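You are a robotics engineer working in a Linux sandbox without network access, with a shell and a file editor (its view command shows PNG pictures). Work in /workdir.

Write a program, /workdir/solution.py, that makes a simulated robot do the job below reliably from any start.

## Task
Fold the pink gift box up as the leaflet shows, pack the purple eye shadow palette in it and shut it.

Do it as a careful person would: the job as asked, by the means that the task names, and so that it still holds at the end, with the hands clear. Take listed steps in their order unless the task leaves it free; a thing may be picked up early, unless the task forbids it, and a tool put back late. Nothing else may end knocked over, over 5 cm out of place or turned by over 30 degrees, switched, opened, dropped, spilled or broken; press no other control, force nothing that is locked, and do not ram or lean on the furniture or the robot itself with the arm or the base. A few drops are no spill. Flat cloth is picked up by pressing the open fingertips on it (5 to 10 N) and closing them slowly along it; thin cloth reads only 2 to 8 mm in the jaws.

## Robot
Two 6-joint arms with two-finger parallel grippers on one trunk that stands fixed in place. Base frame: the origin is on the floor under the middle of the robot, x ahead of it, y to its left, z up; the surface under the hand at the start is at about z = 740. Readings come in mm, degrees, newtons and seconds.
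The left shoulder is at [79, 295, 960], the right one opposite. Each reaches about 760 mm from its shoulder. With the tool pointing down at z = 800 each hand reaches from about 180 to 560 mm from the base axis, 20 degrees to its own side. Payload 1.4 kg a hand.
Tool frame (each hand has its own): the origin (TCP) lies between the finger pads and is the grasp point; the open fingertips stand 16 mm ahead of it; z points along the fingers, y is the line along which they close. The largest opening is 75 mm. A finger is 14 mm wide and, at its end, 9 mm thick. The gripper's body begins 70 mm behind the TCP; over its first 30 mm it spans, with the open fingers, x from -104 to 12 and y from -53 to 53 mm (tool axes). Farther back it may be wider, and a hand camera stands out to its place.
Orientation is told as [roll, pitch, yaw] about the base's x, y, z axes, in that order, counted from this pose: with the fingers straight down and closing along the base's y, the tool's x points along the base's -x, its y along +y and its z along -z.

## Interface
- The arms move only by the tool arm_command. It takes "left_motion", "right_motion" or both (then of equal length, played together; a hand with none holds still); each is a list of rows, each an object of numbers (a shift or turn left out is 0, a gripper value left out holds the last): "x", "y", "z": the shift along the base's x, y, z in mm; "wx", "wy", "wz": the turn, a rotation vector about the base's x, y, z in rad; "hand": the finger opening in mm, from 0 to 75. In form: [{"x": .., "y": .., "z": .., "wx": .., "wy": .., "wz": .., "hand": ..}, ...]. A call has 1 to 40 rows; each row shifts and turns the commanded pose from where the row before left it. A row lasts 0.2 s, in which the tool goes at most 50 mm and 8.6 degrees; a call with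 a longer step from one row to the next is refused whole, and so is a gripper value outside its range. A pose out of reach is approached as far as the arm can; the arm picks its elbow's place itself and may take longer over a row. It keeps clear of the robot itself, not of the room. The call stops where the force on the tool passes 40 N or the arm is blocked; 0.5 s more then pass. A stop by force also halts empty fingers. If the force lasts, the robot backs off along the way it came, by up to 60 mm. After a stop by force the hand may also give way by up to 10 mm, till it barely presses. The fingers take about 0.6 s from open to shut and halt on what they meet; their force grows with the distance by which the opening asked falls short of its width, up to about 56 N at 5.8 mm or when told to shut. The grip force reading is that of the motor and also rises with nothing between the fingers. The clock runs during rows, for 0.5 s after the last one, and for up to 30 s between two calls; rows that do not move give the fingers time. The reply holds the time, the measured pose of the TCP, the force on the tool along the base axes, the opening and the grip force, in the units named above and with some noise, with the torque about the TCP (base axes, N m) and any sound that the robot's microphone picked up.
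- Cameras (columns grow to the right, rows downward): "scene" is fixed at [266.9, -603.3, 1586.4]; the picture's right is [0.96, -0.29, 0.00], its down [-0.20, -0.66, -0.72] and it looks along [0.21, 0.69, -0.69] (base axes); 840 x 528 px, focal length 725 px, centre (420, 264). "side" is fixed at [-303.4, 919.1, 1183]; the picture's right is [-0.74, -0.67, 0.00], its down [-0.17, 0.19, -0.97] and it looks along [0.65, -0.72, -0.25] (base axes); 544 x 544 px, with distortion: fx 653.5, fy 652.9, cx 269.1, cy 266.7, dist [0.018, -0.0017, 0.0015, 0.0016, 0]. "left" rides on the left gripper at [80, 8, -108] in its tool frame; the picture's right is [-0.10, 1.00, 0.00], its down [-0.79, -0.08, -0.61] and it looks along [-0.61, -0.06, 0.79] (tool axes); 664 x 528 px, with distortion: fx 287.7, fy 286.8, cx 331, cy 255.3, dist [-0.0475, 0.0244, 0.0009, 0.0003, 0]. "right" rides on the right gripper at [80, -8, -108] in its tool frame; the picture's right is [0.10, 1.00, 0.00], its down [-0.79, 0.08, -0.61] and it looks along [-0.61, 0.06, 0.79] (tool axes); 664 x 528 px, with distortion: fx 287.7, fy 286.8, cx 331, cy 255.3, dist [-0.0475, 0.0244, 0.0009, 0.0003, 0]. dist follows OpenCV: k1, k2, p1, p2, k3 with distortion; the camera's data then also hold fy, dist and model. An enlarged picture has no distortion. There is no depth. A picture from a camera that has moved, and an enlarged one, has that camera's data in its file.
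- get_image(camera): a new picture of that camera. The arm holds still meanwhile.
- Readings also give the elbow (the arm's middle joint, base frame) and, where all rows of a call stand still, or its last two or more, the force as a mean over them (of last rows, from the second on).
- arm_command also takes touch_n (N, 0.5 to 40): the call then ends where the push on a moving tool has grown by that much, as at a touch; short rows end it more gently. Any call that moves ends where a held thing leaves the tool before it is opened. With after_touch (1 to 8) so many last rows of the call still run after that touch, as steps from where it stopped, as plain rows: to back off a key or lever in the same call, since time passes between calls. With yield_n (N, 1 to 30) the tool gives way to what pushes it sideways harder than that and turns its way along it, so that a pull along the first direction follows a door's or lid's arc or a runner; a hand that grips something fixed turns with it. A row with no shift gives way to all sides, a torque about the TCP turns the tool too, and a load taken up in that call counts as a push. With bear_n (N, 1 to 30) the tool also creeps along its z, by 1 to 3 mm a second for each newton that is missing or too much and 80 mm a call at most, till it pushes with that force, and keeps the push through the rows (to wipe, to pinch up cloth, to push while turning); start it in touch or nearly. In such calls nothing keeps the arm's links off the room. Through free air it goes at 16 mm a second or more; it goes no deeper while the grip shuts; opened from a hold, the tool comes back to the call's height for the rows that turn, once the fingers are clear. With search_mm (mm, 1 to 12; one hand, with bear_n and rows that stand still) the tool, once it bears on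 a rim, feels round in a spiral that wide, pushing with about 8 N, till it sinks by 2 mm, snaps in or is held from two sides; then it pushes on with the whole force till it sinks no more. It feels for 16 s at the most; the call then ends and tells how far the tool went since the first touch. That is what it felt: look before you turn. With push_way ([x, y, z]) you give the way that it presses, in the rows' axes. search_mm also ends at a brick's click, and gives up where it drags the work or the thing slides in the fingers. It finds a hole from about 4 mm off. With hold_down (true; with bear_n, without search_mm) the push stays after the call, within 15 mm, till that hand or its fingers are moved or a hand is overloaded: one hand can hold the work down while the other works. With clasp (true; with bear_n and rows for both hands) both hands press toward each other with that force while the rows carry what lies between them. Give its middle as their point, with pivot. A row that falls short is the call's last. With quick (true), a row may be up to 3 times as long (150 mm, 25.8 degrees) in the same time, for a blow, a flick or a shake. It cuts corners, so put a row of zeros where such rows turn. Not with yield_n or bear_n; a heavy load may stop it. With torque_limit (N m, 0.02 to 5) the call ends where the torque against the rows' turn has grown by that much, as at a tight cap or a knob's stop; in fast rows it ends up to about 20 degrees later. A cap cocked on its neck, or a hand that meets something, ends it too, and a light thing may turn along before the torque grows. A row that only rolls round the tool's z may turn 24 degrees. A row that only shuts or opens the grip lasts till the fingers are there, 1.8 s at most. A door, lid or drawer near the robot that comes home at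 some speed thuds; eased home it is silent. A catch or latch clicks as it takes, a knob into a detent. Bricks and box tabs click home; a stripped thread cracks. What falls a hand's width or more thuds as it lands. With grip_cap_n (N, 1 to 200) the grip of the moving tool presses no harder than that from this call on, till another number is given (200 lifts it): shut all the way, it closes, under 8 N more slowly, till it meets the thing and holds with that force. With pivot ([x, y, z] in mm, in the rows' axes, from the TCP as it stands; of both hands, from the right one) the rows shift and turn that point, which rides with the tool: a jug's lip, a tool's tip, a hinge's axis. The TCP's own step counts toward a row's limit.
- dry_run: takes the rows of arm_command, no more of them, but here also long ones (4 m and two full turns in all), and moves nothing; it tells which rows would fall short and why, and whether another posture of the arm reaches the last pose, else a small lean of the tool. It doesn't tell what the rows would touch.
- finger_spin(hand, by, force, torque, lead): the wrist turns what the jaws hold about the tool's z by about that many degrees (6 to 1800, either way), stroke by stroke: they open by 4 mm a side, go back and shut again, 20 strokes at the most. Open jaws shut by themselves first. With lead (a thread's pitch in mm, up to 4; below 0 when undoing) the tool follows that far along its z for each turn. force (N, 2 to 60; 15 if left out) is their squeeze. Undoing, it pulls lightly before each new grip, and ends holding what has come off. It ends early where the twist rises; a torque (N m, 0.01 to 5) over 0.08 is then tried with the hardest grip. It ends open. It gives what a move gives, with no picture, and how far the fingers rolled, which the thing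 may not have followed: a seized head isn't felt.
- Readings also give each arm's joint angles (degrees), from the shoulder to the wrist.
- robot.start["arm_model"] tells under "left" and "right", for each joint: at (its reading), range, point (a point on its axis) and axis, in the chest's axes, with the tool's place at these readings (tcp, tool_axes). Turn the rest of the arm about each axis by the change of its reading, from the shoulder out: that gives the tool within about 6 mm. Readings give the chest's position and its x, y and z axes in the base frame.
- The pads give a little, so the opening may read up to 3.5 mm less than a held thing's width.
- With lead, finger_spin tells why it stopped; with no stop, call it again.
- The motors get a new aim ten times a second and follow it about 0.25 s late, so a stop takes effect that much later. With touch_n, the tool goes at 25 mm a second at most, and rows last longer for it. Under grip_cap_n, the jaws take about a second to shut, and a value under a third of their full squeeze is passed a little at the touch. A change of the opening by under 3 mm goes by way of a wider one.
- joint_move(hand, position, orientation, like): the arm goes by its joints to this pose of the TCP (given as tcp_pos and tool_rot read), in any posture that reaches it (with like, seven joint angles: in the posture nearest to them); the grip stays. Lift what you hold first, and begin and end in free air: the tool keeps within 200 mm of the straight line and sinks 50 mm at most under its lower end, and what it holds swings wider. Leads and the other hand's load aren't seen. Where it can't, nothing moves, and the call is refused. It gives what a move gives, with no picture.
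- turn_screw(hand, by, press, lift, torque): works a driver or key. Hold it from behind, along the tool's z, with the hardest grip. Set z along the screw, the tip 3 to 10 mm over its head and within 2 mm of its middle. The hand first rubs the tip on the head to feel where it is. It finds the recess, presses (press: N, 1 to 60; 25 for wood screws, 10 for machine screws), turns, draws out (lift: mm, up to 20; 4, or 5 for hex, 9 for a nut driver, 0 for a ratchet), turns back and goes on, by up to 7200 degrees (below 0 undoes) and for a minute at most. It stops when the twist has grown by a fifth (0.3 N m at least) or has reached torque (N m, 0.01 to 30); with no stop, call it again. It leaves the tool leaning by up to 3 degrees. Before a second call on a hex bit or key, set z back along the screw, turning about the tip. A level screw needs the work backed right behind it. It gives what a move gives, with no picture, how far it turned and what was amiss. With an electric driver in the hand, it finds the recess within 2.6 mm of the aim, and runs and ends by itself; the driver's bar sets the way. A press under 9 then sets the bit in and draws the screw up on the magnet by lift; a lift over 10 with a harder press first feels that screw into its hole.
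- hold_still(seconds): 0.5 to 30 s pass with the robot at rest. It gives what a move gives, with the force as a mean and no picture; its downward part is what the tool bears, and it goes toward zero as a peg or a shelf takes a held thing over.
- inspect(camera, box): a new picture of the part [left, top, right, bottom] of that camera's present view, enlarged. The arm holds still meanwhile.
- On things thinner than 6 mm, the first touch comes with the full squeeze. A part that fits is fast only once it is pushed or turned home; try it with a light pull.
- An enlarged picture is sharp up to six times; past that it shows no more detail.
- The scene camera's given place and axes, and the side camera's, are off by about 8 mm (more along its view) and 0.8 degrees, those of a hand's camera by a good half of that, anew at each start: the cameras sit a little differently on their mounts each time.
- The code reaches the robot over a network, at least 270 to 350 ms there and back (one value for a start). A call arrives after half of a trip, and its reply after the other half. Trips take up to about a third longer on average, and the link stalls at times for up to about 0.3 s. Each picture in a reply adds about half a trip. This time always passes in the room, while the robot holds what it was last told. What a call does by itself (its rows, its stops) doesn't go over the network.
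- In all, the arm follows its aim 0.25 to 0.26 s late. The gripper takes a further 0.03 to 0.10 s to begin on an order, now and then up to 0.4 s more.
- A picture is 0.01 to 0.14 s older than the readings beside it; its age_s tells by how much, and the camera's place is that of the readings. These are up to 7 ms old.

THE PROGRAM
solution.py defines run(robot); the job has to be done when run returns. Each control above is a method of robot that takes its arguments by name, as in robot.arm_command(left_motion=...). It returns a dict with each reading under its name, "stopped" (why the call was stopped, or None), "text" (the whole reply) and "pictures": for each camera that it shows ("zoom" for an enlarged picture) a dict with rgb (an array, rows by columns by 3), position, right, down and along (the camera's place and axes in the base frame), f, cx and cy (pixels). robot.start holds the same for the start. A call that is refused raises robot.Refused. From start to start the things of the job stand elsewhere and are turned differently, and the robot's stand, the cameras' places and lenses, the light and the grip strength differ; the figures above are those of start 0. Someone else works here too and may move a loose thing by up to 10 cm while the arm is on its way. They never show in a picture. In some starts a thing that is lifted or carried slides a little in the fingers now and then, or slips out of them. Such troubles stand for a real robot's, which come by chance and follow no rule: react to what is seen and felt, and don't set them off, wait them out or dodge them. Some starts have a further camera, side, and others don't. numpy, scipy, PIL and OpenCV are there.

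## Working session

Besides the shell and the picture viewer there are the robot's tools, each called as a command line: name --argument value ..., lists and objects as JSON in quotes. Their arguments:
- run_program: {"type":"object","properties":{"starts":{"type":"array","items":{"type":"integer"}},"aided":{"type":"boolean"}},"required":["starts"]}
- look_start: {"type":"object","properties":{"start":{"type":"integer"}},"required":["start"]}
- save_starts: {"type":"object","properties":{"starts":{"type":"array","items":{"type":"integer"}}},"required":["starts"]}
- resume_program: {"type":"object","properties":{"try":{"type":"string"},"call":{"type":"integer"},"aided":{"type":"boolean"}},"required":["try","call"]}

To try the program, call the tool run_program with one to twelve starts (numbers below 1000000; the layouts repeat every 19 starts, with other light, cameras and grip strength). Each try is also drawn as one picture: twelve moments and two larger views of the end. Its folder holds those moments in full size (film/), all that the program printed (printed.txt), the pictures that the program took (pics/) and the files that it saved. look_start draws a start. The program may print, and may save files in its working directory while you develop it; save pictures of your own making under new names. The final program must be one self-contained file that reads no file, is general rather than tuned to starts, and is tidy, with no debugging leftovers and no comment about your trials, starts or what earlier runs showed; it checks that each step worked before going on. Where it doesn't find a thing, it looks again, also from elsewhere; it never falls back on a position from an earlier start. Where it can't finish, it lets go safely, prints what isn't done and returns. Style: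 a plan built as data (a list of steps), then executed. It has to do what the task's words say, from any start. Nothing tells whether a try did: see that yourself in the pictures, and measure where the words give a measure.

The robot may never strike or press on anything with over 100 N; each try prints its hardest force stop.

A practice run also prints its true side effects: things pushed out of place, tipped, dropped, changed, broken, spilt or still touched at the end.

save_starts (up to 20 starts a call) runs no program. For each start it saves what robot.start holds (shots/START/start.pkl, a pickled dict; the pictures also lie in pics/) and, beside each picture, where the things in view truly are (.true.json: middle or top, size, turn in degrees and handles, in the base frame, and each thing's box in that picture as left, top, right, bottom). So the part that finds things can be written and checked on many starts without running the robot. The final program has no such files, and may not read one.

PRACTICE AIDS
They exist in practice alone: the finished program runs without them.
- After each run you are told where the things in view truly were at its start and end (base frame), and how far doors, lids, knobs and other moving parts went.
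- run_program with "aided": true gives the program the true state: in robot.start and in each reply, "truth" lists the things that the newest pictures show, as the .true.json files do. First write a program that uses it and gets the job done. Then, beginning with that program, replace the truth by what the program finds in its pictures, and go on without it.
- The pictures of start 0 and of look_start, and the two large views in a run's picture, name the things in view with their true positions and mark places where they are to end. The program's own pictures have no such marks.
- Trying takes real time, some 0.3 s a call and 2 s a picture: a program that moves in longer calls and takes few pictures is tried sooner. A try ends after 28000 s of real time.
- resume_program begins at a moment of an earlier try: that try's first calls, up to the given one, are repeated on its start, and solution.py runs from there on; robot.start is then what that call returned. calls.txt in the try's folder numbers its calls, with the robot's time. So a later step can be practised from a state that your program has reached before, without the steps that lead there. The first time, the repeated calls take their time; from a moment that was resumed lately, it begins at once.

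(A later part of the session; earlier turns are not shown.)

```bash
cd /workdir && cat skills.py
```

```text
from see import *
CARD=3.0; OTHER={'left':'right','right':'left'}
FLAPS={'sideR':((76.5,0),0,43),'sideL':((-76.5,0),180,43),'wingR':((72,163),0,35),'wingL':((-72,163),180,35),'flap':((0,202.5),90,34.2),'inner':((0,-103),-90,44),'front':((0,-56.6),-90,48),'back':((0,56.6),90,146)}
way=lambda a:vec(cosd(a),0,sind(a))
def stance(p,plates,lean=(0,0)):
    """Fingertips at p, their wide edge toward a heading, the hand leaning by a vector of degrees."""
    return twist(np.r_[p,-lean[1],lean[0],0])@rz(plates)@DOWN
REST={'left':shift(320,290,965)@rz(-72)@ry(-24)@DOWN,'right':shift(305,-215,965)@rz(76)@ry(-28)@DOWN}
class Worker:
    def __init__(s,body,eyes): s.body,s.eyes,s.arms=body,eyes,body.arms
    def show(s,*a): pass
    def go(s,hand,*ways,cap=None): return s.body.move(cap,**{hand:list(ways)})
    def fly(s,hand,*ways,cap=None): return s.body.free(cap,**{hand:list(ways)})
    def both(s,cap=None,**ways):
        if not s.body.move(cap,**ways): raise Trouble('a move was stopped')
    def hinge(s,name):
        (x,y),turn,_=FLAPS[name]
        return s.eyes.base()@shift(x,y,CARD/2)@rz(turn)
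    def grip_side(s,hand,poses,options=(90,-90)):
        arm=s.arms[hand]
        return max((rz(g)@DOWN for g in options),key=lambda G:min(arm.margin(T@G) for T in poses))
    def route(s,hand,T,opening=None):
        """Up, over (turning the wrist the way its range allows) and down to T."""
        arm=s.arms[hand]; a,b=arm.goal,T; Z=np.zeros(6); height=815 if s.eyes.angle('back')<10 else 900
        near=np.linalg.norm(gap(a,b)[:2])<25 and np.linalg.norm(gap(a,b)[3:])<40
        def top(P):
            for pull in np.arange(0,.3,.02):
                U=shift(*(arm.root[:2,3]-P[:2,3])*pull,max(0,height-P[2,3]))@P
                for out in(0,20,40,60):
                    if arm.margin(shift(out)@U)>1: return shift(out)@U
            raise Trouble('no way for the %s arm'%hand)
        ways=[]
        if not near:
            a,b=top(a),top(b); qa,qb=arm.plan(a,Z)[0],arm.plan(b,Z)[0]
            ways=[Way(a,speed=150)]
            n=int(np.abs(qb-qa).max()//15)+1
            for u in np.arange(1,n+1)/n:
                q=qa+u*(qb-qa); ways.append(Way(top(arm.true_pose(q,arm.levers(q)[1])),opening=opening,speed=200))
        return ways+[Way(T,opening=opening,speed=120)]
    def travel(s,hand,T,opening=None):
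        if not s.fly(hand,*s.route(hand,T,opening)): raise Trouble('the %s arm was stopped on its way'%hand)
    def rest(s):
        for h in sorted(HANDS,key=lambda h:-s.arms[h].goal[2,3]):
            if np.abs(gap(s.arms[h].goal,REST[h])).max()>.5: s.travel(h,REST[h],75)
    def look(s,*moved): s.rest(); s.eyes.look(*moved)
    def let_go(s):
        """Ease off, open the fingers and draw both hands back."""
        for h,arm in s.arms.items():
            T=arm.pose()
            if T[2,3]>900: continue
            s.go(h,Way(T,speed=100),Way(T,opening=min(75,arm.width+22),time=.6),cap=200)
            up=max((T@shift(z=-40),shift(z=40)@T,T@shift(z=-20)),key=lambda U:min(2,arm.margin(U)))
            s.fly(h,Way(up))
    def drag(s,P=8):
        """Press the flat blank with closed fingertips and slide it to the middle of the workplace."""
        B=s.eyes.base(); d=np.r_[CENTRE-apply(B,MIDDLE)[:2],0]
        def options():
            for hand,arm in s.arms.items():
                for y in(0,78,150,-78):
                    p=apply(B,(0,y,CARD)); out=heading(p-arm.root[:3,3])
                    for lean in(0,12,24):
                        T=shift(*p)@rz(out)@ry(-lean)@DOWN
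                        yield min(20,*[arm.margin(shift(*u*d+(0,0,z))@T) for u in(0,1) for z in(-15,60)])-lean/4-abs(y-40)/20,hand,T
        _,hand,T=max(options(),key=lambda o:o[0]); arm=s.arms[hand]; before=s.eyes.box
        s.travel(hand,shift(z=45)@T,0)
        if s.eyes.find_blank(('scene',)) and np.linalg.norm((s.eyes.box-before)[:2])>25: return
        for _ in range(2):
            s.both(**{hand:[Way(T),Way(T,(0,0,-P))]}); T[2,3]=arm.pose()[2,3]
        s.show('press',hand,B)
        pull=.45*P*d/np.linalg.norm(d)-(0,0,P)
        s.go(hand,Way(T,pull),Way(shift(*d)@T,pull)); s.show('dragged',hand,B); T=arm.pose()
        s.go(hand,Way(T,speed=100)); s.fly(hand,Way(shift(z=40)@T,speed=100))
    def survey(s,n=8):
        """Look at the flat blank from many postures, to learn where the hands truly are."""
        pick=np.random.RandomState(1); s.eyes.shots=[]
        for hand,middle in(('left',(365,130)),('right',(365,50))):
            arm=s.arms[hand]; poses=[]
            while len(poses)<n:
                T=shift(*middle+pick.uniform(-70,70,2),pick.uniform(790,850))@rx(pick.uniform(-30,30))@ry(pick.uniform(-25,10))@rz(pick.uniform(-130,130))@DOWN
                camera=T@arm.mount; seen=camera[:2,3]-camera[:2,2]*(camera[2,3]-TABLE)/camera[2,2]*.6
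                if arm.margin(T)>10 and camera[2,3]>850 and camera[0,3]>230 and np.linalg.norm(seen-CENTRE)<130: poses.append(T)
            for T in sorted(poses,key=lambda T:arm.solve(T)[5]):
                s.travel(hand,T,75); s.eyes.survey(hand)
            s.rest()
        s.eyes.calibrate(); s.rest()
        for hand in HANDS: s.eyes.survey(hand,CROP)
        return s.eyes.calibrate()
    def prise(s,hand,name,rest,P=22,P0=10,cap=15,fx=3,top=90,speed=50,span0=76,tmax=60,first=38):
        """One fingertip stands on the card, the other takes the flap's edge and rolls it up."""
        D=FLAPS[name][2]; H=s.hinge(name); arm=s.arms[hand]
        G=s.grip_side(hand,[H@ry(-t) for t in(0,min(42,tmax))])
        span=lambda a,t,w,z=1.5:H@shift(a,0,z)@ry(-t)@shift(8+w/2)@G
        down=lambda p,x=0:H[:3,:3]@vec(x,0,-p); at=lambda x:apply(H,[x,0,1.5])
        edge=D*cosd(rest); a=edge-span0; lift=max(D*sind(rest)-1,0); w0=span0-1
        def hook(a,phi):
            E=vec(D*cosd(phi)+1.5*sind(phi)-a,D*sind(phi)-1.5*cosd(phi)-1.5); d=np.linalg.norm(E)
            t=min(tmax,heading(E)-np.degrees(np.arcsin(lift/d)))
            return t,E@(cosd(t),sind(t))-8
        s.travel(hand,span(a,-3,w0,12+lift),w0)
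        s.both(**{hand:[Way(span(a,-3,w0,1),speed=30),Way(span(a,-3,w0,1),down(P0),at=at(a+22))]})
        s.go(hand,Way(span(a,-3,w0),down(P0),opening=0,at=at(a+22)),Way(span(a,-3,edge-8-a),down(P0),at=at(a+22),time=1.2),cap=7)
        for _ in range(2):
            if s.go(hand,Way(span(a,-3,edge-8-a),down(P,-fx),at=at(a+22)),Way(span(a,-3,edge-8-a),down(P,-fx),opening=0,at=at(a+22),time=.4),cap=cap): break
        s.show('shut',hand,H,name)
        if arm.width<span0-22: raise Trouble('the fingers missed the edge')
        a=edge-8-arm.width
        angles=np.linspace(3,first,4) if rest<5 else np.linspace(rest+3,top,6)
        s.go(hand,*[Way(span(a,*hook(a,phi)),down(P-max(0,phi-50)/10,-fx),at=at(a+2),speed=speed) for phi in angles]); s.show('roll',hand,H,name)
        T=arm.pose()
        s.go(hand,Way(arm.goal,arm.push,opening=75),Way(T,speed=100),cap=200)
        s.fly(hand,Way(shift(z=25)@T,speed=100),Way(span(-25,0,75,55),speed=100))
    def crease(s,hand,name,rest,to,hold=8,a=-50,P=20,tilt=20,spot=26):
        """One fingertip stands on the card while the other draws the half-raised flap over toward it."""
        D=FLAPS[name][2]; H=s.hinge(name); arm=s.arms[hand]; R=H[:3,:3]; a=max(a,D*cosd(rest)-76)
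        G=s.grip_side(hand,[H@shift(a+30,0,1.5)@ry(-t) for t in(0,tilt)])
        span=lambda t,w,z=1.5:H@shift(a,0,z)@ry(-t)@shift(8+w/2)@G
        def draw(phi,clear=0,**k):
            t=np.interp(phi,(min(rest,65),min(rest,65)+35),(3,tilt)); foot=-1.5*way(phi+90)-vec(a,0,1.5)
            r=min(D,-(foot@way(t+90))/(way(phi)@way(t+90))); w=min(75,max((foot+x*way(phi))@way(t) for x in(r,D))-8+clear)
            share=np.interp(phi,(90,160),(0,.25))
            return Way(span(t,w),R@vec(-1,0,-P),opening=round(w),at=apply(H,[a+2+share*(w+6),0,1.5]),**k)
        start=draw(rest,14)
        s.travel(hand,shift(z=D+8)@start.T,start.opening)
        s.both(cap=200,**{hand:[Way(start.T,speed=50),start]})
        s.both(**{hand:[draw(phi,time=.6) for phi in np.linspace(rest,to,7)]}); s.show('over',hand,H,name)
        s.body.wait(hold); back=.58*to
        s.go(hand,*[draw(phi,time=.4) for phi in np.linspace(to,back,4)[1:]],draw(back,12,time=.4))
        T=draw(back,12).T; s.go(hand,Way(T,speed=100)); s.fly(hand,Way(T@shift(z=-48),speed=100))
    def fold(s,name,to):
        rest=max(0,s.eyes.angle(name))
        if rest<45: s.prise('left',name,rest)
        else: s.crease('left',name,rest,to)
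    def hover(s,hand,xy,lean):
        """Closed fingertips come to stand just over a point of the blank."""
        B=s.eyes.base(); arm=s.arms[hand]
        T=max((B@stance((*xy,CARD+1),h,lean) for h in(0,180)),key=arm.margin)
        s.travel(hand,shift(z=10)@T,0); return T
    def shut(s,hand,T,start):
        """Close the fingers gently on a standing piece of card."""
        s.go(hand,Way(T,opening=start),Way(T,opening=9,time=.8),Way(T,opening=0,time=.4),cap=200)
    def ear_poses(s,B,name,side=87):
        sx,sy=(1 if name[-1]=='R' else -1),(1 if name[0]=='b' else -1)
        H=B@shift(sx*76.5,sy*53.2,CARD/2)@ry(sx*(90-side))
        return lambda psi,g,z=19:H@rz(sy*(90+sx*psi))@shift(52 if g and sy>0 else 42,0,z)@rz(g)@DOWN
    def ear(s,name,to,hold=7):
        """Pinch the ear and turn it in with the wrist, while the other hand holds the blank."""
        hand='left' if name[0]=='b' else 'right'; other=OTHER[hand]; arm=s.arms[hand]; B=s.eyes.base(); pose=s.ear_poses(B,name); rest=s.eyes.angle(name)+2
        out=shift(*B[:3,0]*(1 if name[-1]=='R' else -1)*32*sind(87-s.eyes.angle('side'+name[-1])))
        g=max((0,180),key=lambda g:min(arm.margin(pose(p,g)) for p in np.linspace(rest,to,9)))
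        K=s.hover(other,*(((0,-120),(0,-20)) if name[0]=='b' else((25,150),(0,20))))
        s.travel(hand,out@pose(rest,g,58),36); s.body.settle(hand,2)
        s.shut(hand,out@pose(rest,g),36); s.show('pinch',hand,B,name,'side'+name[-1])
        s.both(**{other:[Way(K,speed=40),Way(K,(0,0,-12))],hand:[Way(out@pose(rest,g),time=1.2),Way(pose(rest,g))]+[Way(pose(p,g),speed=100) for p in np.linspace(rest+18,to,9)]}); s.show('bent',hand,B,name,'side'+name[-1]); s.show('holder',other,B)
        s.body.wait(hold); back=.58*to+3
        s.go(hand,*[Way(pose(p,g),speed=100) for p in np.linspace(to-10,back,5)])
        s.body.free(**{other:[Way(K,speed=100),Way(shift(z=10)@K)],hand:[Way(pose(back,g),opening=26,time=.6),Way(pose(back,g,58),speed=100)]})
    def lift_inner(s):
        s.prise('left','inner',max(0,s.eyes.angle('inner')+s.eyes.angle('top')),span0=73,tmax=27,first=48,top=52,speed=30)
    def shovel(s,hand='right',to=72,hold=5,t=50):
        """One fingertip goes under the lifted inner wall and raises the whole front."""
        H=s.hinge('front'); arm=s.arms[hand]; other=OTHER[hand]; R=H[:3,:3]; curl=s.eyes.angle('inner')+s.eyes.angle('top')
        G=s.grip_side(hand,[H@shift(x,0,z)@ry(t) for x,z in((100,10),(0,70))])
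        tip=lambda x,z,**k:Way(H@shift(x,0,z)@ry(t)@shift(-27)@G,**k)
        def arc(a,m,**k):
            g=a+curl+.6*m; p=43.1*way(a)+6.6*way(a+.3*m)+18*way(g)-1.5*way(g+90)
            return tip(p[0],max(p[2],5),push=R@way(a+90+.4*(g-a))*11.6*m/np.interp(g,(35,50,130),(85,67,63)),**k)
        K=s.hover(other,(0,2),(0,25)); P=vec(0,0,-20)
        s.travel(hand,tip(106,14).T,54); s.body.settle(hand,1.5)
        s.both(**{other:[Way(K,speed=40),Way(K,P)],hand:[tip(103,4.6,push=(0,0,-2))]}); s.show('holder',other,s.eyes.base())
        W=[tip(76,4.6,push=R@vec(-1,0,-1),time=.8)]+[arc(a,min(a,.425*a+7.5),time=.6) for a in np.linspace(8,to,9)]
        s.both(**{hand:W,other:[Way(K,P-w.push[:3]*vec(.4,.4,0),time=w.time) for w in W]}); s.show('up',hand,H,'inner','fearL','fearR')
        s.body.wait(hold); rest=.575*(to-13)
        s.both(**{hand:[arc(a,a-rest,time=.6) for a in np.linspace(to,rest,4)[1:]],other:[Way(K,P,time=1.8)]})
        s.body.free(**{hand:[Way(shift(*R@vec(45,0,8))@arm.goal,speed=100)],other:[Way(K,speed=100),Way(shift(z=10)@K)]})
    def nip(s,hand='right',to=112,hold=5,deep=-1,P=20):
        """Pinch the inner wall together with the narrow top strip, and bend the strip's own crease."""
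        H=s.hinge('front'); R=H[:3,:3]; arm=s.arms[hand]; front=s.eyes.angle('front'); d=front+s.eyes.angle('top')+s.eyes.angle('inner')
        G=s.grip_side(hand,[H@shift(35,0,z)@ry(90-d) for d,z in((d,30),(100,15))])@shift(8)
        pin=lambda a,d,r=0:H@shift(*43.1*way(a))@ry(90-d)@shift(z=r-deep)@G
        turn=lambda a,d,p,**k:Way(pin(a,d),R@vec(.1*p,0,-p),moment=-H[:3,1]*20*p,**k)
        to=next((t for t in range(to,90,-2) if arm.margin(pin(12,t),turn(12,t,P).push)>2),90)
        s.travel(hand,pin(front,d,56),32); s.go(hand,Way(pin(front,d,16))); s.body.settle(hand)
        s.shut(hand,pin(front,d),32); s.show('pinch',hand,H,'inner')
        if arm.width<.7: raise Trouble('the fingers missed the inner wall')
        s.both(**{hand:[turn(front-8,d+6,.6*P)]+[turn(a,t,p,speed=70) for a,t,p in zip((25,15,10,10),np.linspace(d+15,to,4),(.8*P,P,P,.8*P))]}); s.show('bent %d'%to,hand,H,'inner')
        s.body.wait(hold); d=min(front+58,102)
        s.go(hand,Way(pin(front-4,d),(0,0,-1),speed=70),Way(pin(front-4,d),opening=40,time=.6))
        s.fly(hand,Way(pin(front,d,56),speed=100))
    def roll(s,hand='right',spot=26,h=29,wall=85,last=135,lean=4,leave=112):
        """One fingertip backs the front wall, the other curls the inner wall over, and they close on both."""
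        H=s.hinge('front'); other=OTHER[hand]; R=H[:3,:3]; N='inner','fearL','fearR','sideL','sideR'; top0=s.eyes.angle('top'); start=top0+s.eyes.angle('inner')
        G=s.grip_side(hand,[H@shift(x,0,z)@ry(t) for x,z,t in((50,40,50),(0,15,0))])
        cross=lambda p,f:p[0]*f[2]-p[2]*f[0]; P=vec(0,0,-20)
        grip=lambda A,t,w:H@shift(*A)@ry(t)@shift(w/2)@G
        def touch(a,curl):
            top=top0+(88-top0)*min(1,max(0,curl-start)/45)
            return 43.1*way(a)+6.6*way(a+top)+spot*way(a+curl)-1.5*way(a+curl+90)
        def both_tips(A,t,w,fA,fB,time=.5): return Way(grip(A,t,w),np.r_[R@(fA+fB),R@np.cross(way(180-t)*w/2,fA-fB)],opening=round(w),time=time)
        def held(W): s.both(**{hand:W,other:[Way(K,P-w.push[:3]*vec(.4,.4,0),time=w.time) for w in W]}); s.show('curl',hand,H,*N)
        back=lambda x,z:vec(x,0,z)+40*way(128)
        def hold(a,M):
            B=h*way(a)-1.5*way(a+90); A=B+40*way(128); share=np.interp(a,(74,85),(0,.8))
            return both_tips(A,52,40,way(a+start+90)*(1-share)*M/55,vec(-1,0,-.2)*share*M/h,.7)
        def curled(curl):
            A=touch(wall,curl); d=A-h*way(wall)+1.5*way(wall+90); t=max(lean,heading((-d[0],d[2]))); w=(d@way(wall+90))/cosd(t-90+wall)
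            fA=way(wall+curl+90)*min(1,(curl-start)/50)*230/spot; n=max(0,190-cross(A,fA))/((A-w*way(180-t))@way(wall))
            return both_tips(A,t,w,fA,n*(way(wall+90)-way(wall)*np.interp(curl,(95,120),(.2,.55))))
        s.travel(hand,grip(back(72,25),52,40),40); s.body.settle(hand,1.5)
        K=s.hover(other,(0,2),(0,25)); s.both(cap=200,**{other:[Way(K,speed=40),Way(K,P)]})
        held([Way(grip(back(44,24),52,40),time=.8),hold(64,70),hold(74,135),hold(wall,190)])
        held([curled(c) for c in np.linspace(start+8,leave,5)])
        s.go(other,Way(K,speed=100)); s.fly(other,Way(K@shift(z=-50)),Way(shift(*R@vec(-50,0,0))@K@shift(z=-50),speed=150))
        s.go(hand,*[curled(c) for c in np.linspace(leave,last,3)[1:]],Way(H@shift(-12,0,8)@G,(0,0,-5),moment=-H[:3,1]*100,opening=30,time=.8)); s.show('curl',hand,H,*N)
        s.clinch(hand,H,G)
    def clinch(s,hand,H,G,widths=(20,13,9,13,9,13)):
        arm=s.arms[hand]
        for w in widths:
            s.go(hand,Way(H@shift(1.5-max(w,9.6)/2,0,6)@G,opening=w,time=.8))
        s.show('clinch',hand,H,'inner')
        s.go(hand,Way(arm.goal,opening=24,time=1)); s.fly(hand,Way(shift(z=70)@arm.goal))
    def reroll(s,hand='right'):
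        """The front stands and its inner wall hangs over the ears: close the fingers on both."""
        H=s.hinge('front'); G=s.grip_side(hand,[H@shift(-20,0,z) for z in(6,80)])
        at=lambda x,z,w,p=0,M=0,**k:Way(H@shift(x,0,z)@G,(0,0,-p),moment=-H[:3,1]*M,opening=w,**k)
        s.travel(hand,at(-11,65,36).T,36); s.body.settle(hand)
        s.both(cap=200,**{hand:[at(-11,30,36),at(-12,22,32,7,100,time=.8),at(-12,8,30,5,100,time=.8)]})
        s.clinch(hand,H,G)
    def crest(s,hand='right',P=23):
        H=s.hinge('front'); G=s.grip_side(hand,[H@shift(0,0,45)]); top=lambda z:H@shift(-5,0,z)@G
        s.travel(hand,top(60),0); s.body.settle(hand)
        s.go(hand,Way(top(45),speed=40),Way(top(45),(0,0,-P),time=2.4)); s.show('press',hand,H,'inner')
        s.go(hand,Way(top(45),speed=100)); s.fly(hand,Way(top(80)))
    def lid_push(s,hand):
        """Way points of open fingertips on the outside of the lid: the upper one leads, then both lie flat on it."""
        H=s.hinge('back'); R=H[:3,:3]
        G=s.grip_side(hand,[H@shift(x,0,z)@ry(t) for x,z,t in((150,40,45),(20,110,45),(-40,45,0))])
        def push(b,d,r,F=0,drag=0,clear=0,at=None,w=40,**k):
            on=lambda r:H@shift(*42.8*way(b)+r*way(d)-(1.5+clear)*way(d+90))
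            return Way(on(r)@ry(min(180-d,45))@shift(8+w/2)@G,R@(way(d+90)-drag*way(d))*F,at=on(at or r)[:3,3],opening=w,**k)
        return H,push
    def raise_lid(s,hand='left',to=55,hold=3,flex=10):
        """Pinch the standing flap and swing the lid with the back wall up by it."""
        H=s.hinge('back'); R=H[:3,:3]; arm=s.arms[hand]; other=OTHER[hand]; N='back','lid','flap','bearL','bearR'; flap=s.eyes.angle('flap')
        at=lambda b,f,r=14:H@ry(-b)@shift(145.9)@ry(90-f)@shift(z=r)
        G=s.grip_side(hand,[at(0,flap),at(to,flap-flex)])
        swing=lambda b,M,**k:Way(at(b,flap-flex*min(1,b/60))@G,R@way(b+90)*M/146,**k)
        to=next(b for b in range(to,30,-3) if arm.margin(swing(b,200).T,swing(b,200).push)>3)
        s.travel(hand,at(0,flap,55)@G,40); s.shut(hand,at(0,flap)@G,40); s.show('pinch',hand,H,*N)
        K=s.hover(other,(0,0),(0,-26)); s.both(**{other:[Way(K,speed=40),Way(K,(0,0,-14))]})
        s.both(**{hand:[swing(b,200,speed=80) for b in np.linspace(8,22,2)]}); s.show('up',hand,H,*N)
        if s.body.robot.T['lid']['now']<7:
            s.both(**{hand:[swing(b,200,speed=80) for b in np.linspace(30,to,4)]}); s.show('up %d'%to,hand,H,*N)
        else: to=22
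        s.body.wait(hold)
        rest=.52*to
        s.both(**{hand:[swing(b,0,speed=80) for b in np.linspace(to,rest,4)[1:]]+[Way(at(rest,flap)@G,opening=40,time=.6)]})
        s.body.free(**{hand:[Way(at(rest,flap,50)@G,speed=100)],other:[Way(K,speed=100),Way(K@shift(z=-50),speed=100)]}); s.show('free',hand,H,*N)
    def stand_back(s,hand='left',hold=8):
        """Push the lid from behind till the back wall stands upright, while the other hand holds the base."""
        H,push=s.lid_push(hand); other=OTHER[hand]; N='back','lid','flap','bearL','bearR'; back,lid=map(s.eyes.angle,N[:2])
        far=lambda b:np.interp(b,(45,85),(92,70)); tip=lambda b,*a,over=0,**k:push(b,b+lid+over,far(b),*a,w=0,**k)
        start=tip(back,clear=15).T
        s.travel(hand,start@shift(z=-25),0); K=s.hover(other,(0,0),(0,-26))
        s.both(**{other:[Way(K,speed=40),Way(K,(0,0,-14))],hand:[Way(start)]})
        s.both(**{hand:[tip(b,min(220,6*(b-back))/(43+far(b)),.3,time=.6) for b in np.linspace(back,90,7)]+[tip(90,2.5,.3,over=8,time=.6)]}); s.show('upright',hand,H,*N)
        s.body.wait(hold)
        s.both(**{hand:[tip(b,(b-50)/25,time=.6) for b in(80,65,50)]+[tip(50,clear=15)]})
        s.body.free(**{hand:[Way(s.arms[hand].goal@shift(z=-25),speed=100)],other:[Way(K,speed=100),Way(K@shift(z=-50),speed=100)]}); s.show('free',hand,H,*N)
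    def close(s,hand='left',r=72,lean=28,tuck=107,step=True,spot=26,up=25,extra=1.0,N=8):
        """One hand lowers the lid; the other first stops the box from sliding and then tucks the flap in."""
        H,push=s.lid_push(hand); R=H[:3,:3]; other=OTHER[hand]; names='back','lid','flap','wingL','wingR'; rb=s.body.robot; back,lid,flap=map(s.eyes.angle,names[:3])
        B0=flat(rb.box()); J=s.grip_side(other,[H@shift(-121,0,5)@ry(-45),H@shift(-110,0,70)@ry(-lean)])
        stop=H@shift(-121,0,4.2)@ry(-45)@J; P=vec(0,0,-14); start=push(back,back+lid,r,clear=15).T
        def play(tag,**W):
            n=len(next(iter(W.values())))
            for i in(range(n) if step else [None]):
                s.both(cap=200,**{h:w if i is None else[w[i]] for h,w in W.items()})
                s.show(tag,*[(R.T@gap(s.arms[h].goal,s.arms[h].pose())[:3]).round()[::2] for h in(hand,other)],*[(R.T@s.arms[h].force()).round(1)[::2] for h in(hand,other)],*[rb.T[n]['now'] for n in names[:3]],(R.T@(flat(rb.box())-B0)[:3,3]).round()[:2])
        s.travel(other,shift(*R@vec(-6,0,10))@stop,0); s.body.settle(other); s.travel(hand,start@shift(z=-35),40)
        s.both(**{other:[Way(stop,speed=40),Way(stop,P)],hand:[Way(start)]})
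        def iron(e,N,M,forward,**k): return push(90,180-e,r,N,(sind(e)-forward/N)/cosd(e),at=M/N,**k)
        W=[push(b,b+lid,r,min(200,4.5*(b-back))/(43+r),.45,time=.7) for b in np.linspace(back,90,4)[1:]]
        play('lower',**{hand:W+[iron(e,n,M,f,time=.9) for e,n,M,f in((min(76,82-lid),3.8,270,3.3),(min(60,70-lid),3.4,240,2.3),(45,3.5,225,1.8),(34,5,220,2),(up,N,220,2.2))]})
        def flap_tip(e,f,F,clear=0,spot=spot,**k):
            d=180-e; p=42.8*way(90)+103.1*way(d)+spot*way(d+f)-(1.5+clear)*way(d+f+90)
            return Way(H@shift(*p)@ry(-lean)@shift(-8)@J,R@way(d+f+90)*F,**k)
        s.go(other,Way(stop,speed=100)); s.fly(other,Way(shift(*R@vec(-20,0,30))@stop,speed=100),flap_tip(up,flap,0,12,speed=120)); s.body.settle(other); s.show('before',other,H,*names)
        need=lambda f:3.6*(f-flap)/spot
        angles=np.linspace(flap,tuck,4)
        play('tuck',**{other:[flap_tip(up,f,need(f),time=.7) for f in angles],hand:[iron(up,N,190,2.2+.5*need(f),time=.7) for f in angles]})
        play('sink',**{other:[flap_tip(e,tuck,need(tuck)+x,spot=p,time=.8) for e,x,p in((21,extra/2,spot),(17,extra,spot-2))],hand:[iron(e,N+1,260,4.5,time=.8) for e in(19,13)]})
        play('in',**{other:[flap_tip(17,tuck-8,0,spot=spot-6,time=.8),flap_tip(17,tuck-8,0,15,spot=spot-25,time=.6)],hand:[iron(12,N+1,330,2,time=.8),iron(9,N+2,380,1.5,time=.6)]})
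        play('home',**{hand:[iron(3,12,550,1,time=.8),iron(0,14,750,0,time=.8)]})
        s.body.wait(8); s.show('held',hand,H,*names)
        s.go(hand,push(90,180,r,speed=100)); s.fly(hand,push(90,180,r,clear=45)); s.show('free',hand,H,*names)
    def repose(s,goal):
        """Pinch a standing side and slide the box toward a pose, as far as one wrist can."""
        now=s.eyes.box; turn=wrap(goal[2]-now[2]); a,b=(apply(flat(p),MIDDLE) for p in(now,goal)); best=(0,)
        moves=[shift(*a+u*(b-a))@rz(u*turn)@shift(*-a) for u in np.linspace(0,1,21)]
        for name in('sideL','sideR'):
            rest=s.eyes.angle(name)
            if rest<50: continue
            for hand,arm in s.arms.items():
                for g in(90,-90):
                    G=s.hinge(name)@ry(90-rest)@shift(z=24)@rz(g)@DOWN; path=[]
                    if arm.margin(G@shift(z=-40))<4: continue
                    for T in(shift(z=3)@M@G for M in moves):
                        if min(arm.margin(T),arm.margin(T@shift(z=-40)))<4 or path and abs(arm.solve(T)[5]-arm.solve(path[-1])[5])>60: break
                        path.append(T)
                    score=len(path)+min(map(arm.margin,path),default=0)/100
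                    if score>best[0]: best=score,hand,G,path
        if best[0]<3: raise Trouble('no hand can move the box')
        _,hand,G,path=best
        s.travel(hand,G@shift(z=-35),40); s.shut(hand,G,40)
        if s.arms[hand].width<.7: raise Trouble('the fingers missed the side')
        T=shift(z=-3)@path[-1]
        s.both(**{hand:[Way(T,speed=100) for T in path]}); s.body.settle(hand,2)
        s.go(hand,Way(T,time=.4),Way(T,opening=40,time=.6)); s.fly(hand,Way(T@shift(z=-40),speed=100))
        M=moves[len(path)-1]@flat(now); s.eyes.box=vec(M[0,3],M[1,3],heading(M[:2,0]))
    def palette_grips(s,place):
        """Ways for the right hand to hold a palette that lies so, the most upright first."""
        arm=s.arms['right']; P=flat(place)@shift(z=-3.5)
        for lean in(0,10,20,30):
            for g in(0,180):
                G=rz(g)@shift(z=4+lean/8)@ry(-lean)@DOWN
                if min(arm.margin(shift(z=z)@P@G) for z in(0,50))>4: yield lean,G
    def carry(s,goal,floor=0,opening=66):
        """Pick the palette up across its width and lay it down elsewhere."""
        hand='right'; arm=s.arms[hand]; src=flat(s.eyes.palette)@shift(z=-3.5)
        pairs=[(G,flat(goal)@shift(z=floor-3.5)@rz(k)) for _,G in s.palette_grips(s.eyes.palette) for k in(0,180)]
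        G,dst=next(((G,D) for G,D in pairs if min(arm.margin(shift(z=z)@D@G) for z in(0,60))>3),(None,None))
        if G is None: raise Trouble('the palette is out of reach')
        s.travel(hand,shift(z=35)@src@G,75); s.body.settle(hand); s.both(cap=25,**{hand:[Way(src@G),Way(src@G,opening=0,time=1)]}); s.show('grip',hand,src)
        if not 48<arm.width<58: raise Trouble('the fingers missed the palette')
        s.travel(hand,shift(z=55)@dst@G); s.body.settle(hand); s.go(hand,Way(dst@G,speed=40),Way(dst@G,opening=opening,time=.8),cap=200)
        s.fly(hand,Way(shift(z=60)@dst@G,speed=80)); s.eyes.palette=goal
```

```bash
cd /workdir && cat job.py && cat see.py && cat dev.py
```

```text
from skills import *
from collections import namedtuple
SIDES,FRONT_EARS,BACK_EARS,LID=vec(382,113,45),vec(342,48,15),vec(370,108,-13),vec(383,52,-10)
PALETTE=vec(48,27)
def corners(place,half): return apply(flat(place),[(x*half[0],y*half[1],0) for x,y in((1,1),(1,0),(1,-1),(0,-1),(-1,-1),(-1,0),(-1,1),(0,1))])
def clearance(place):
    """How far a palette that lies so stays from all the places that the blank will cover."""
    P=corners(place,PALETTE); out=[np.linalg.norm(P[:,:2]-CENTRE,axis=1).min()-205]
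    for p in(FRONT_EARS,BACK_EARS,LID):
        Q=np.abs(apply(inv(flat(p)),P)[:,:2]-(0,43))-(82,194); out.append(np.where(Q.max(1)>0,np.linalg.norm(np.maximum(Q,0),axis=1),Q.max(1)).min())
    return min(out)
class Job(Worker):
    surveyed=False; first=None
    def find(s):
        s.rest(); s.eyes.find_blank()
    def centred(s): return s.eyes.box is not None and np.linalg.norm(apply(flat(s.eyes.box),MIDDLE)[:2]-CENTRE)<30
    def learn(s):
        misses=s.survey(); s.show('cal',len(misses),misses.max().round(1),s.eyes.box)
        s.surveyed=len(misses)>=13 and misses.max()<8
    def palette_clear(s):
        p=s.eyes.palette
        return p is not None and clearance(p)>20 and any(lean<=10 for lean,_ in s.palette_grips(p))
    def park_palette(s):
        options=[]
        for x in range(330,560,15):
            for y in range(-260,-30,15):
                for yaw in range(0,180,20):
                    p=vec(x,y,yaw); room=min(clearance(p),s.eyes.room(p))
                    if room>0: options.append((min(room,35)-np.linalg.norm((p-s.eyes.palette)[:2])/50,p))
        for _,p in sorted(options,key=lambda o:-o[0]):
            if not any(lean<=10 for lean,_ in s.palette_grips(p)): continue
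            P=flat(p)@shift(z=-3.5)
            if any(min(s.arms['right'].margin(shift(z=z)@P@rz(k)@G) for z in(0,60))>3 for _,G in s.palette_grips(s.eyes.palette) for k in(0,180)):
                s.show('park',p,_); return s.carry(p)
        raise Trouble('there is no free place for the palette')
    def far_side(s):
        if s.first is None: s.first=max(('sideL','sideR'),key=lambda n:s.hinge(n)[0,3])
        return s.first
    def at(s,p): return np.linalg.norm((s.eyes.box-p)[:2])<18 and abs(wrap(s.eyes.box[2]-p[2]))<6
    def curl(s): return s.eyes.angle('top')+s.eyes.angle('inner')
    def lock(s):
        s.reroll()
        if not s.body.clicks: s.crest()
    def pack(s): s.carry(s.eyes.box,floor=CARD)
    def packed(s): return np.linalg.norm((s.eyes.palette-s.eyes.box)[:2])<30
Step=namedtuple('Step','what act done tries place moves',defaults=(None,()))
def bent(name,least): return lambda j:j.eyes.angle(name)>=least
def folding(what,name,to,least,place): return Step(what,lambda j:j.fold(name,to),bent(name,least),8,place,(name,))
def turning(what,name,to,least,place): return Step(what,lambda j:j.ear(name,to),bent(name,least),3,place,(name,))
FRONT=('front','top','inner')
PLAN=[
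    Step('find the blank',lambda j:None,lambda j:j.eyes.box is not None,3),
    Step('slide the blank to the middle',Job.drag,Job.centred,5),
    Step('measure the arms',Job.learn,lambda j:j.surveyed,3),
    Step('put the palette aside',Job.park_palette,Job.palette_clear,4),
    Step('fold the first side up',lambda j:j.fold(j.far_side(),146),lambda j:j.eyes.angle(j.far_side())>=80,8,None,('sideL','sideR')),
    folding('fold the left side up','sideL',146,80,SIDES),
    folding('fold the right side up','sideR',146,80,SIDES),
    turning('turn the left front ear in','fearL',135,70,FRONT_EARS),
    turning('turn the right front ear in','fearR',135,70,FRONT_EARS),
    turning('turn the left back ear in','bearL',156,85,BACK_EARS),
    turning('turn the right back ear in','bearR',156,85,BACK_EARS),
    Step('lift the inner wall',Job.lift_inner,lambda j:j.curl()>=11 or j.eyes.angle('front')>25,5,BACK_EARS,FRONT),
    Step('raise the front wall',Job.shovel,bent('front',28),3,BACK_EARS,FRONT),
    Step('crease the top of the front wall',Job.nip,lambda j:j.curl()>=52,3,LID,FRONT),
    Step('roll the inner wall over the ears',Job.roll,lambda j:j.curl()>=120 and j.eyes.angle('front')>80,3,LID,FRONT),
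    Step('click the tabs into their slots',Job.lock,lambda j:j.body.clicks>0,5,LID,FRONT),
    Step('press the front wall home',Job.crest,bent('top',83),2,LID,FRONT),
    folding('crease the left wing','wingL',160,88,LID),
    folding('crease the right wing','wingR',160,88,LID),
    folding('crease the flap','flap',115,58,LID),
    Step('raise the back wall',Job.raise_lid,bent('back',16),2,LID,('back','lid','flap')),
    Step('stand the back wall up',Job.stand_back,bent('back',42),2,None,('back','lid','flap')),
    Step('pack the palette',Job.pack,Job.packed,4),
    Step('shut the lid',Job.close,lambda j:min(j.eyes.angle('back'),j.eyes.angle('lid'))>82,1,None,('back','lid','flap')),
]
def execute(job,plan):
    for step in plan:
        tries=moves=0
        while not step.done(job):
            if tries==step.tries or moves==8: return step
            try:
                if step.place is not None and not job.at(step.place): moves+=1; job.show('move',step.place); job.repose(step.place)
                else: tries+=1; job.show('step',step.what); step.act(job)
            except (Trouble,job.body.robot.Refused) as e:
                job.show('TROUBLE',e); job.let_go()
            job.look(*step.moves) if job.surveyed else job.find()
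from core import *
from vis import *

MIDDLE = vec(0, 45, 0)
CENTRE = vec(350, 145)
CELL, AREA = 4, (0, -400, 900, 600)


def ground(view, layer, z=TABLE + 2):
    """A layer of a picture as seen from straight above."""
    x, y = np.meshgrid(np.arange(AREA[0], AREA[2], CELL), np.arange(AREA[1], AREA[3], CELL))
    P = (np.dstack([x, y, 0 * x + z]) - view.p) @ view.R
    return samp(layer, view.proj(P)) * (P[..., 2] > 20)


def match_blank(view):
    """Place of the flat blank anywhere on the table, and how well it fits."""
    n, best = 55, (-1,)
    plan = np.pad(ground(view, view.S).astype(np.float32), n)
    for yaw in range(0, 360, 5):
        shape = np.zeros((2 * n + 1, 2 * n + 1), np.uint8)
        for name in NAMES:
            corners = apply(rz(yaw), [vec(x, y, 0) - MIDDLE for x, y in PANELS[name][3]])[:, :2] / CELL + n
            cv2.fillConvexPoly(shape, np.round(corners * 16).astype(np.int32), 1, shift=4)
        ring = cv2.dilate(shape, np.ones((7, 7))) - shape
        _, score, _, at = cv2.minMaxLoc(cv2.matchTemplate(plan, np.float32((shape - 0.7 * ring) / shape.sum()), cv2.TM_CCORR))
        best = max(best, (score, yaw, at))
    score, yaw, at = best
    return vec(*(vec(*at) * CELL + AREA[:2] - apply(rz(yaw), MIDDLE)[:2]), wrap(yaw)), score


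class Eyes:
    def __init__(self, body):
        self.body, self.robot, self.arms = body, body.robot, body.arms
        self.box, self.angles, self.palette = None, {}, None
        self.fix = {h: np.eye(4) for h in HANDS}
        self.shots = []

    def base(self):
        return flat(self.box) @ shift(z=-3.5)

    def angle(self, name):
        return self.angles.get(name, 0.0)

    def view(self, camera, part=None, resting=False):
        reply = self.robot.inspect(camera=camera, box=part) if part else self.robot.get_image(camera=camera)
        view = View(reply["pictures"]["zoom" if part else camera])
        if camera in HANDS:
            arm = self.arms[camera]
            T = arm.pose() @ arm.camera() @ (self.fix[camera] if resting else np.eye(4))
            view.R, view.p = T[:3, :3], T[:3, 3]
        return view

    def find_blank(self, cameras=("scene", "left", "right")):
        for camera in cameras:
            box, score = match_blank(self.view(camera))
            if score > 0.7:
                self.box = box
                return True
        return False

    def survey(self, hand, part=None):
        """Measure the hand camera's pose over the flat blank and keep it for the calibration."""
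        arm, view, F = self.arms[hand], self.view(hand, part), frames({})
        guess = inv(flat(self.box)) @ arm.pose() @ arm.camera()
        model = lambda x: (F, [((guess @ twist(x))[:3, :3], (guess @ twist(x))[:3, 3])])
        x, info = fit([view], model, np.zeros(6), vec(15, 15, 15, 4, 4, 4), (70, 40, 30, 15, 8, 4, 3)[0 if part else 1:])
        if info["n"] > 60 and info["rms"] < 0.7:
            W = np.linalg.inv(np.linalg.cholesky(info["cov"] + np.diag(vec(.5, .5, .5, .15, .15, .15) ** 2)))
            self.shots.append((hand, arm.q.copy(), arm.levers(arm.q)[1], guess @ twist(x), W))
        return view

    def calibrate(self):
        arms, box0 = self.arms, self.box.copy()
        def split(x):
            return {h: CAL_MEAN + CAL_SPREAD * x[24 * i:24 * i + 24] for i, h in enumerate(HANDS)}, box0 + x[48:] * vec(20, 20, 5)
        def misses(x):
            cal, box = split(x)
            B = inv(flat(box))
            return [W @ untwist(inv(seen) @ B @ arms[h].true_pose(q, w, cal[h]) @ arms[h].camera(cal[h])) for h, q, w, seen, W in self.shots]
        x0 = np.r_[np.concatenate([(arms[h].cal - CAL_MEAN) / CAL_SPREAD for h in HANDS]), 0, 0, 0]
        r = least_squares(lambda x: np.concatenate(misses(x) + [x]), x0, max_nfev=6)
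        cal, self.box = split(r.x)
        for h in HANDS:
            arm = arms[h]
            q = arm.plan(arm.goal, arm.push)[0]
            arm.cal = cal[h]
            arm.goal = arm.true_pose(q, arm.levers(q)[1])
        return np.array([np.linalg.norm(m) for m in misses(r.x)])

    def look(self, *moved):
        self.views = [self.view(h, CROP, True) for h in HANDS]


CROP = [131, 10, 531, 328]
from job import *
np.set_printoptions(suppress=True,precision=1,linewidth=170)
SHORT={'pink gift box':'box','purple eye shadow palette':'pal','left side':'sideL','right side':'sideR','left front ear':'fearL','right front ear':'fearR','left back ear':'bearL','right back ear':'bearR','front wall':'front','wall top':'top','inner wall':'inner','back wall':'back','lid':'lid','lid flap':'flap','left lid wing':'wingL','right lid wing':'wingR','folded lilac t-shirt':'shirt'}
HINGES=[n for n in SHORT.values() if n not in('box','pal','shirt')]
class Spy:
    """wraps the robot and keeps the newest truth"""
    def __init__(s,robot): s._r=robot; s.start=robot.start; s.Refused=robot.Refused; s.T={}; s.clock=0; s.calls=0; s.states={}; s.log={}; s.job=None; s.looks=[]; s.note(robot.start)
    def note(s,r):
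        s.clock=r.get('clock',s.clock)
        for t in r.get('truth',[])[::-1]:
            n=SHORT.get(t['name']) or SHORT.get(t['name'].replace('pink gift box ',''))
            if n: s.T[n]=dict(t,at=s.clock)
    def __getattr__(s,n):
        def f(**k):
            r=getattr(s._r,n)(**k); s.note(r); s.calls+=1; s.log[s.calls]=(n,{a:b for a,b in r.items() if a not in('pictures','truth')},{m:t['now'] for m,t in s.T.items() if 'now' in t and t['at']==s.clock})
            extra=[l[:110] for l in r['text'].split('\n') if l and not l.startswith(('left_','right_','chest','clock')) and 'joints allow' not in l and 'stops so far' not in l and 'held thing' not in l] if n=='arm_command' else 0
            if extra: say('   NOTE',s.calls,extra)
            return r
        return f
    def snap(s):
        j=s.job; s.states[s.calls]=pickle.dumps(({h:j.arms[h].__dict__ for h in HANDS},{k:v for k,v in j.eyes.__dict__.items() if k not in('body','robot','arms','views')},s.T,{k:v for k,v in j.__dict__.items() if k not in('body','eyes','arms')},j.body.clicks))
    def box(s,n='box'): b=s.T[n]; return vec(*b['centre'][:2],b['yaw'])
    def ang(s,*ns): return ' '.join('%s=%s%s'%(n,s.T[n]['now'] if n in s.T else None,'' if n in s.T and s.T[n]['at']==s.clock else '?') for n in ns)
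LINES=[]
def say(*a): LINES.append(' '.join(map(str,a))); (ECHO and print(*a))
ECHO=False
def unflat(T): return vec(T[0,3],T[1,3],heading(T[:2,0]))
class Truth(Eyes):
    W=np.eye(4)
    def calibrate(s):
        r=super().calibrate(); s.W=flat(s.box)@inv(flat(s.robot.box())); return r
    def tell(s):
        r=s.robot; s.box=unflat(s.W@flat(r.box())); s.angles={n:r.T[n]['now'] for n in HINGES if n in r.T}
        if 'pal' in r.T: s.palette=unflat(s.W@flat(r.box('pal')))
    def look(s,*moved):
        before=s.box,dict(s.angles); r=s.robot
        super().look(*moved)
        if s.palette is None or not s.angle('sideL')+s.angle('sideR')>5: r.get_image(camera='right'); r.get_image(camera='scene')
        s.tell(); r.looks.append(dict(call=r.calls,views=[(v.rgb,v.f,v.c,v.R,v.p) for v in s.views],before=before,moved=moved,box=s.box,angles=dict(s.angles),fresh=[n for n in r.T if r.T[n]['at']>=r.clock-2],palette=s.palette,clicks=s.body.clicks))
        say('   LOOK',r.calls,'t=%d'%r.clock,r.box().round(),' '.join('%s=%.0f'%(n,s.angle(n)) for n in moved)); r.snap()
    def room(s,p):
        P=corners(p,PALETTE); y=s.robot.T['shirt']['centre'][1]+143 if 'shirt' in s.robot.T else -400
        return min(P[:,1].min()-y,555-P[:,0].max(),P[:,0].min()-290)
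class Dev(Job):
    def show(s,tag,hand=None,H=None,*names):
        r=s.body.robot
        if not(isinstance(hand,str) and hand in HANDS): return say(r.calls,tag,hand,*([H,*names] if H is not None else []))
        a=s.arms[hand]; T=inv(H)@a.pose()
        if tag=='holder': return say('   holder',hand,'low z %.1f'%apply(T,[(x,y,0) for x in(-7,7) for y in(-8,8)])[:,2].min(),'F',a.force().round())
        say('  ',r.calls,tag,T[:3,3].round(),'tilt %.0f'%np.degrees(np.arcsin(T[0,2])),'F',(H[:3,:3].T@a.force()).round(),'w %.1f g %.0f'%(a.width,s.body.reply[hand+'_grasp_force']),r.ang(*names+(('top','front') if 'inner' in names else ())).replace('fear','f').replace('side','s'))
def session(f,eyes_class=None):
    def run(robot):
        robot=Spy(robot); body=Body(robot); eyes=(eyes_class or Truth)(body); robot.job=job=Dev(body,eyes)
        if robot.start['clock']>0:
            name,call=open('/workdir/resume.txt').read().split(); robot.calls=int(call)
            robot.states={k:v for k,v in pickle.load(open('/workdir/runs/%s/states.pkl'%name,'rb')).items() if k<=robot.calls}
            a,e,T,j,body.clicks=pickle.loads(robot.states[robot.calls]); eyes.__dict__.update(e); job.__dict__.update(j); robot.T={**T,**robot.T}
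            for h in HANDS:
                arm=body.arms[h]; q=arm.q.copy(); arm.__dict__.update(a[h])
                if np.abs(q-arm.q).max()>.5: say('replay differs',h,q-arm.q); arm.read(robot.start); arm.resync()
        try: print('RESULT',f(job))
        except Trouble as e: print('TROUBLE',e)
        except Exception:
            import traceback; print(traceback.format_exc()[-600:])
        finally:
            for n,x in(('states',robot.states),('log',robot.log),('looks',robot.looks)): pickle.dump(x,open(n+'.pkl','wb'))
            open('say.txt','w').write('\n'.join(LINES)+'\n')
    return run
```

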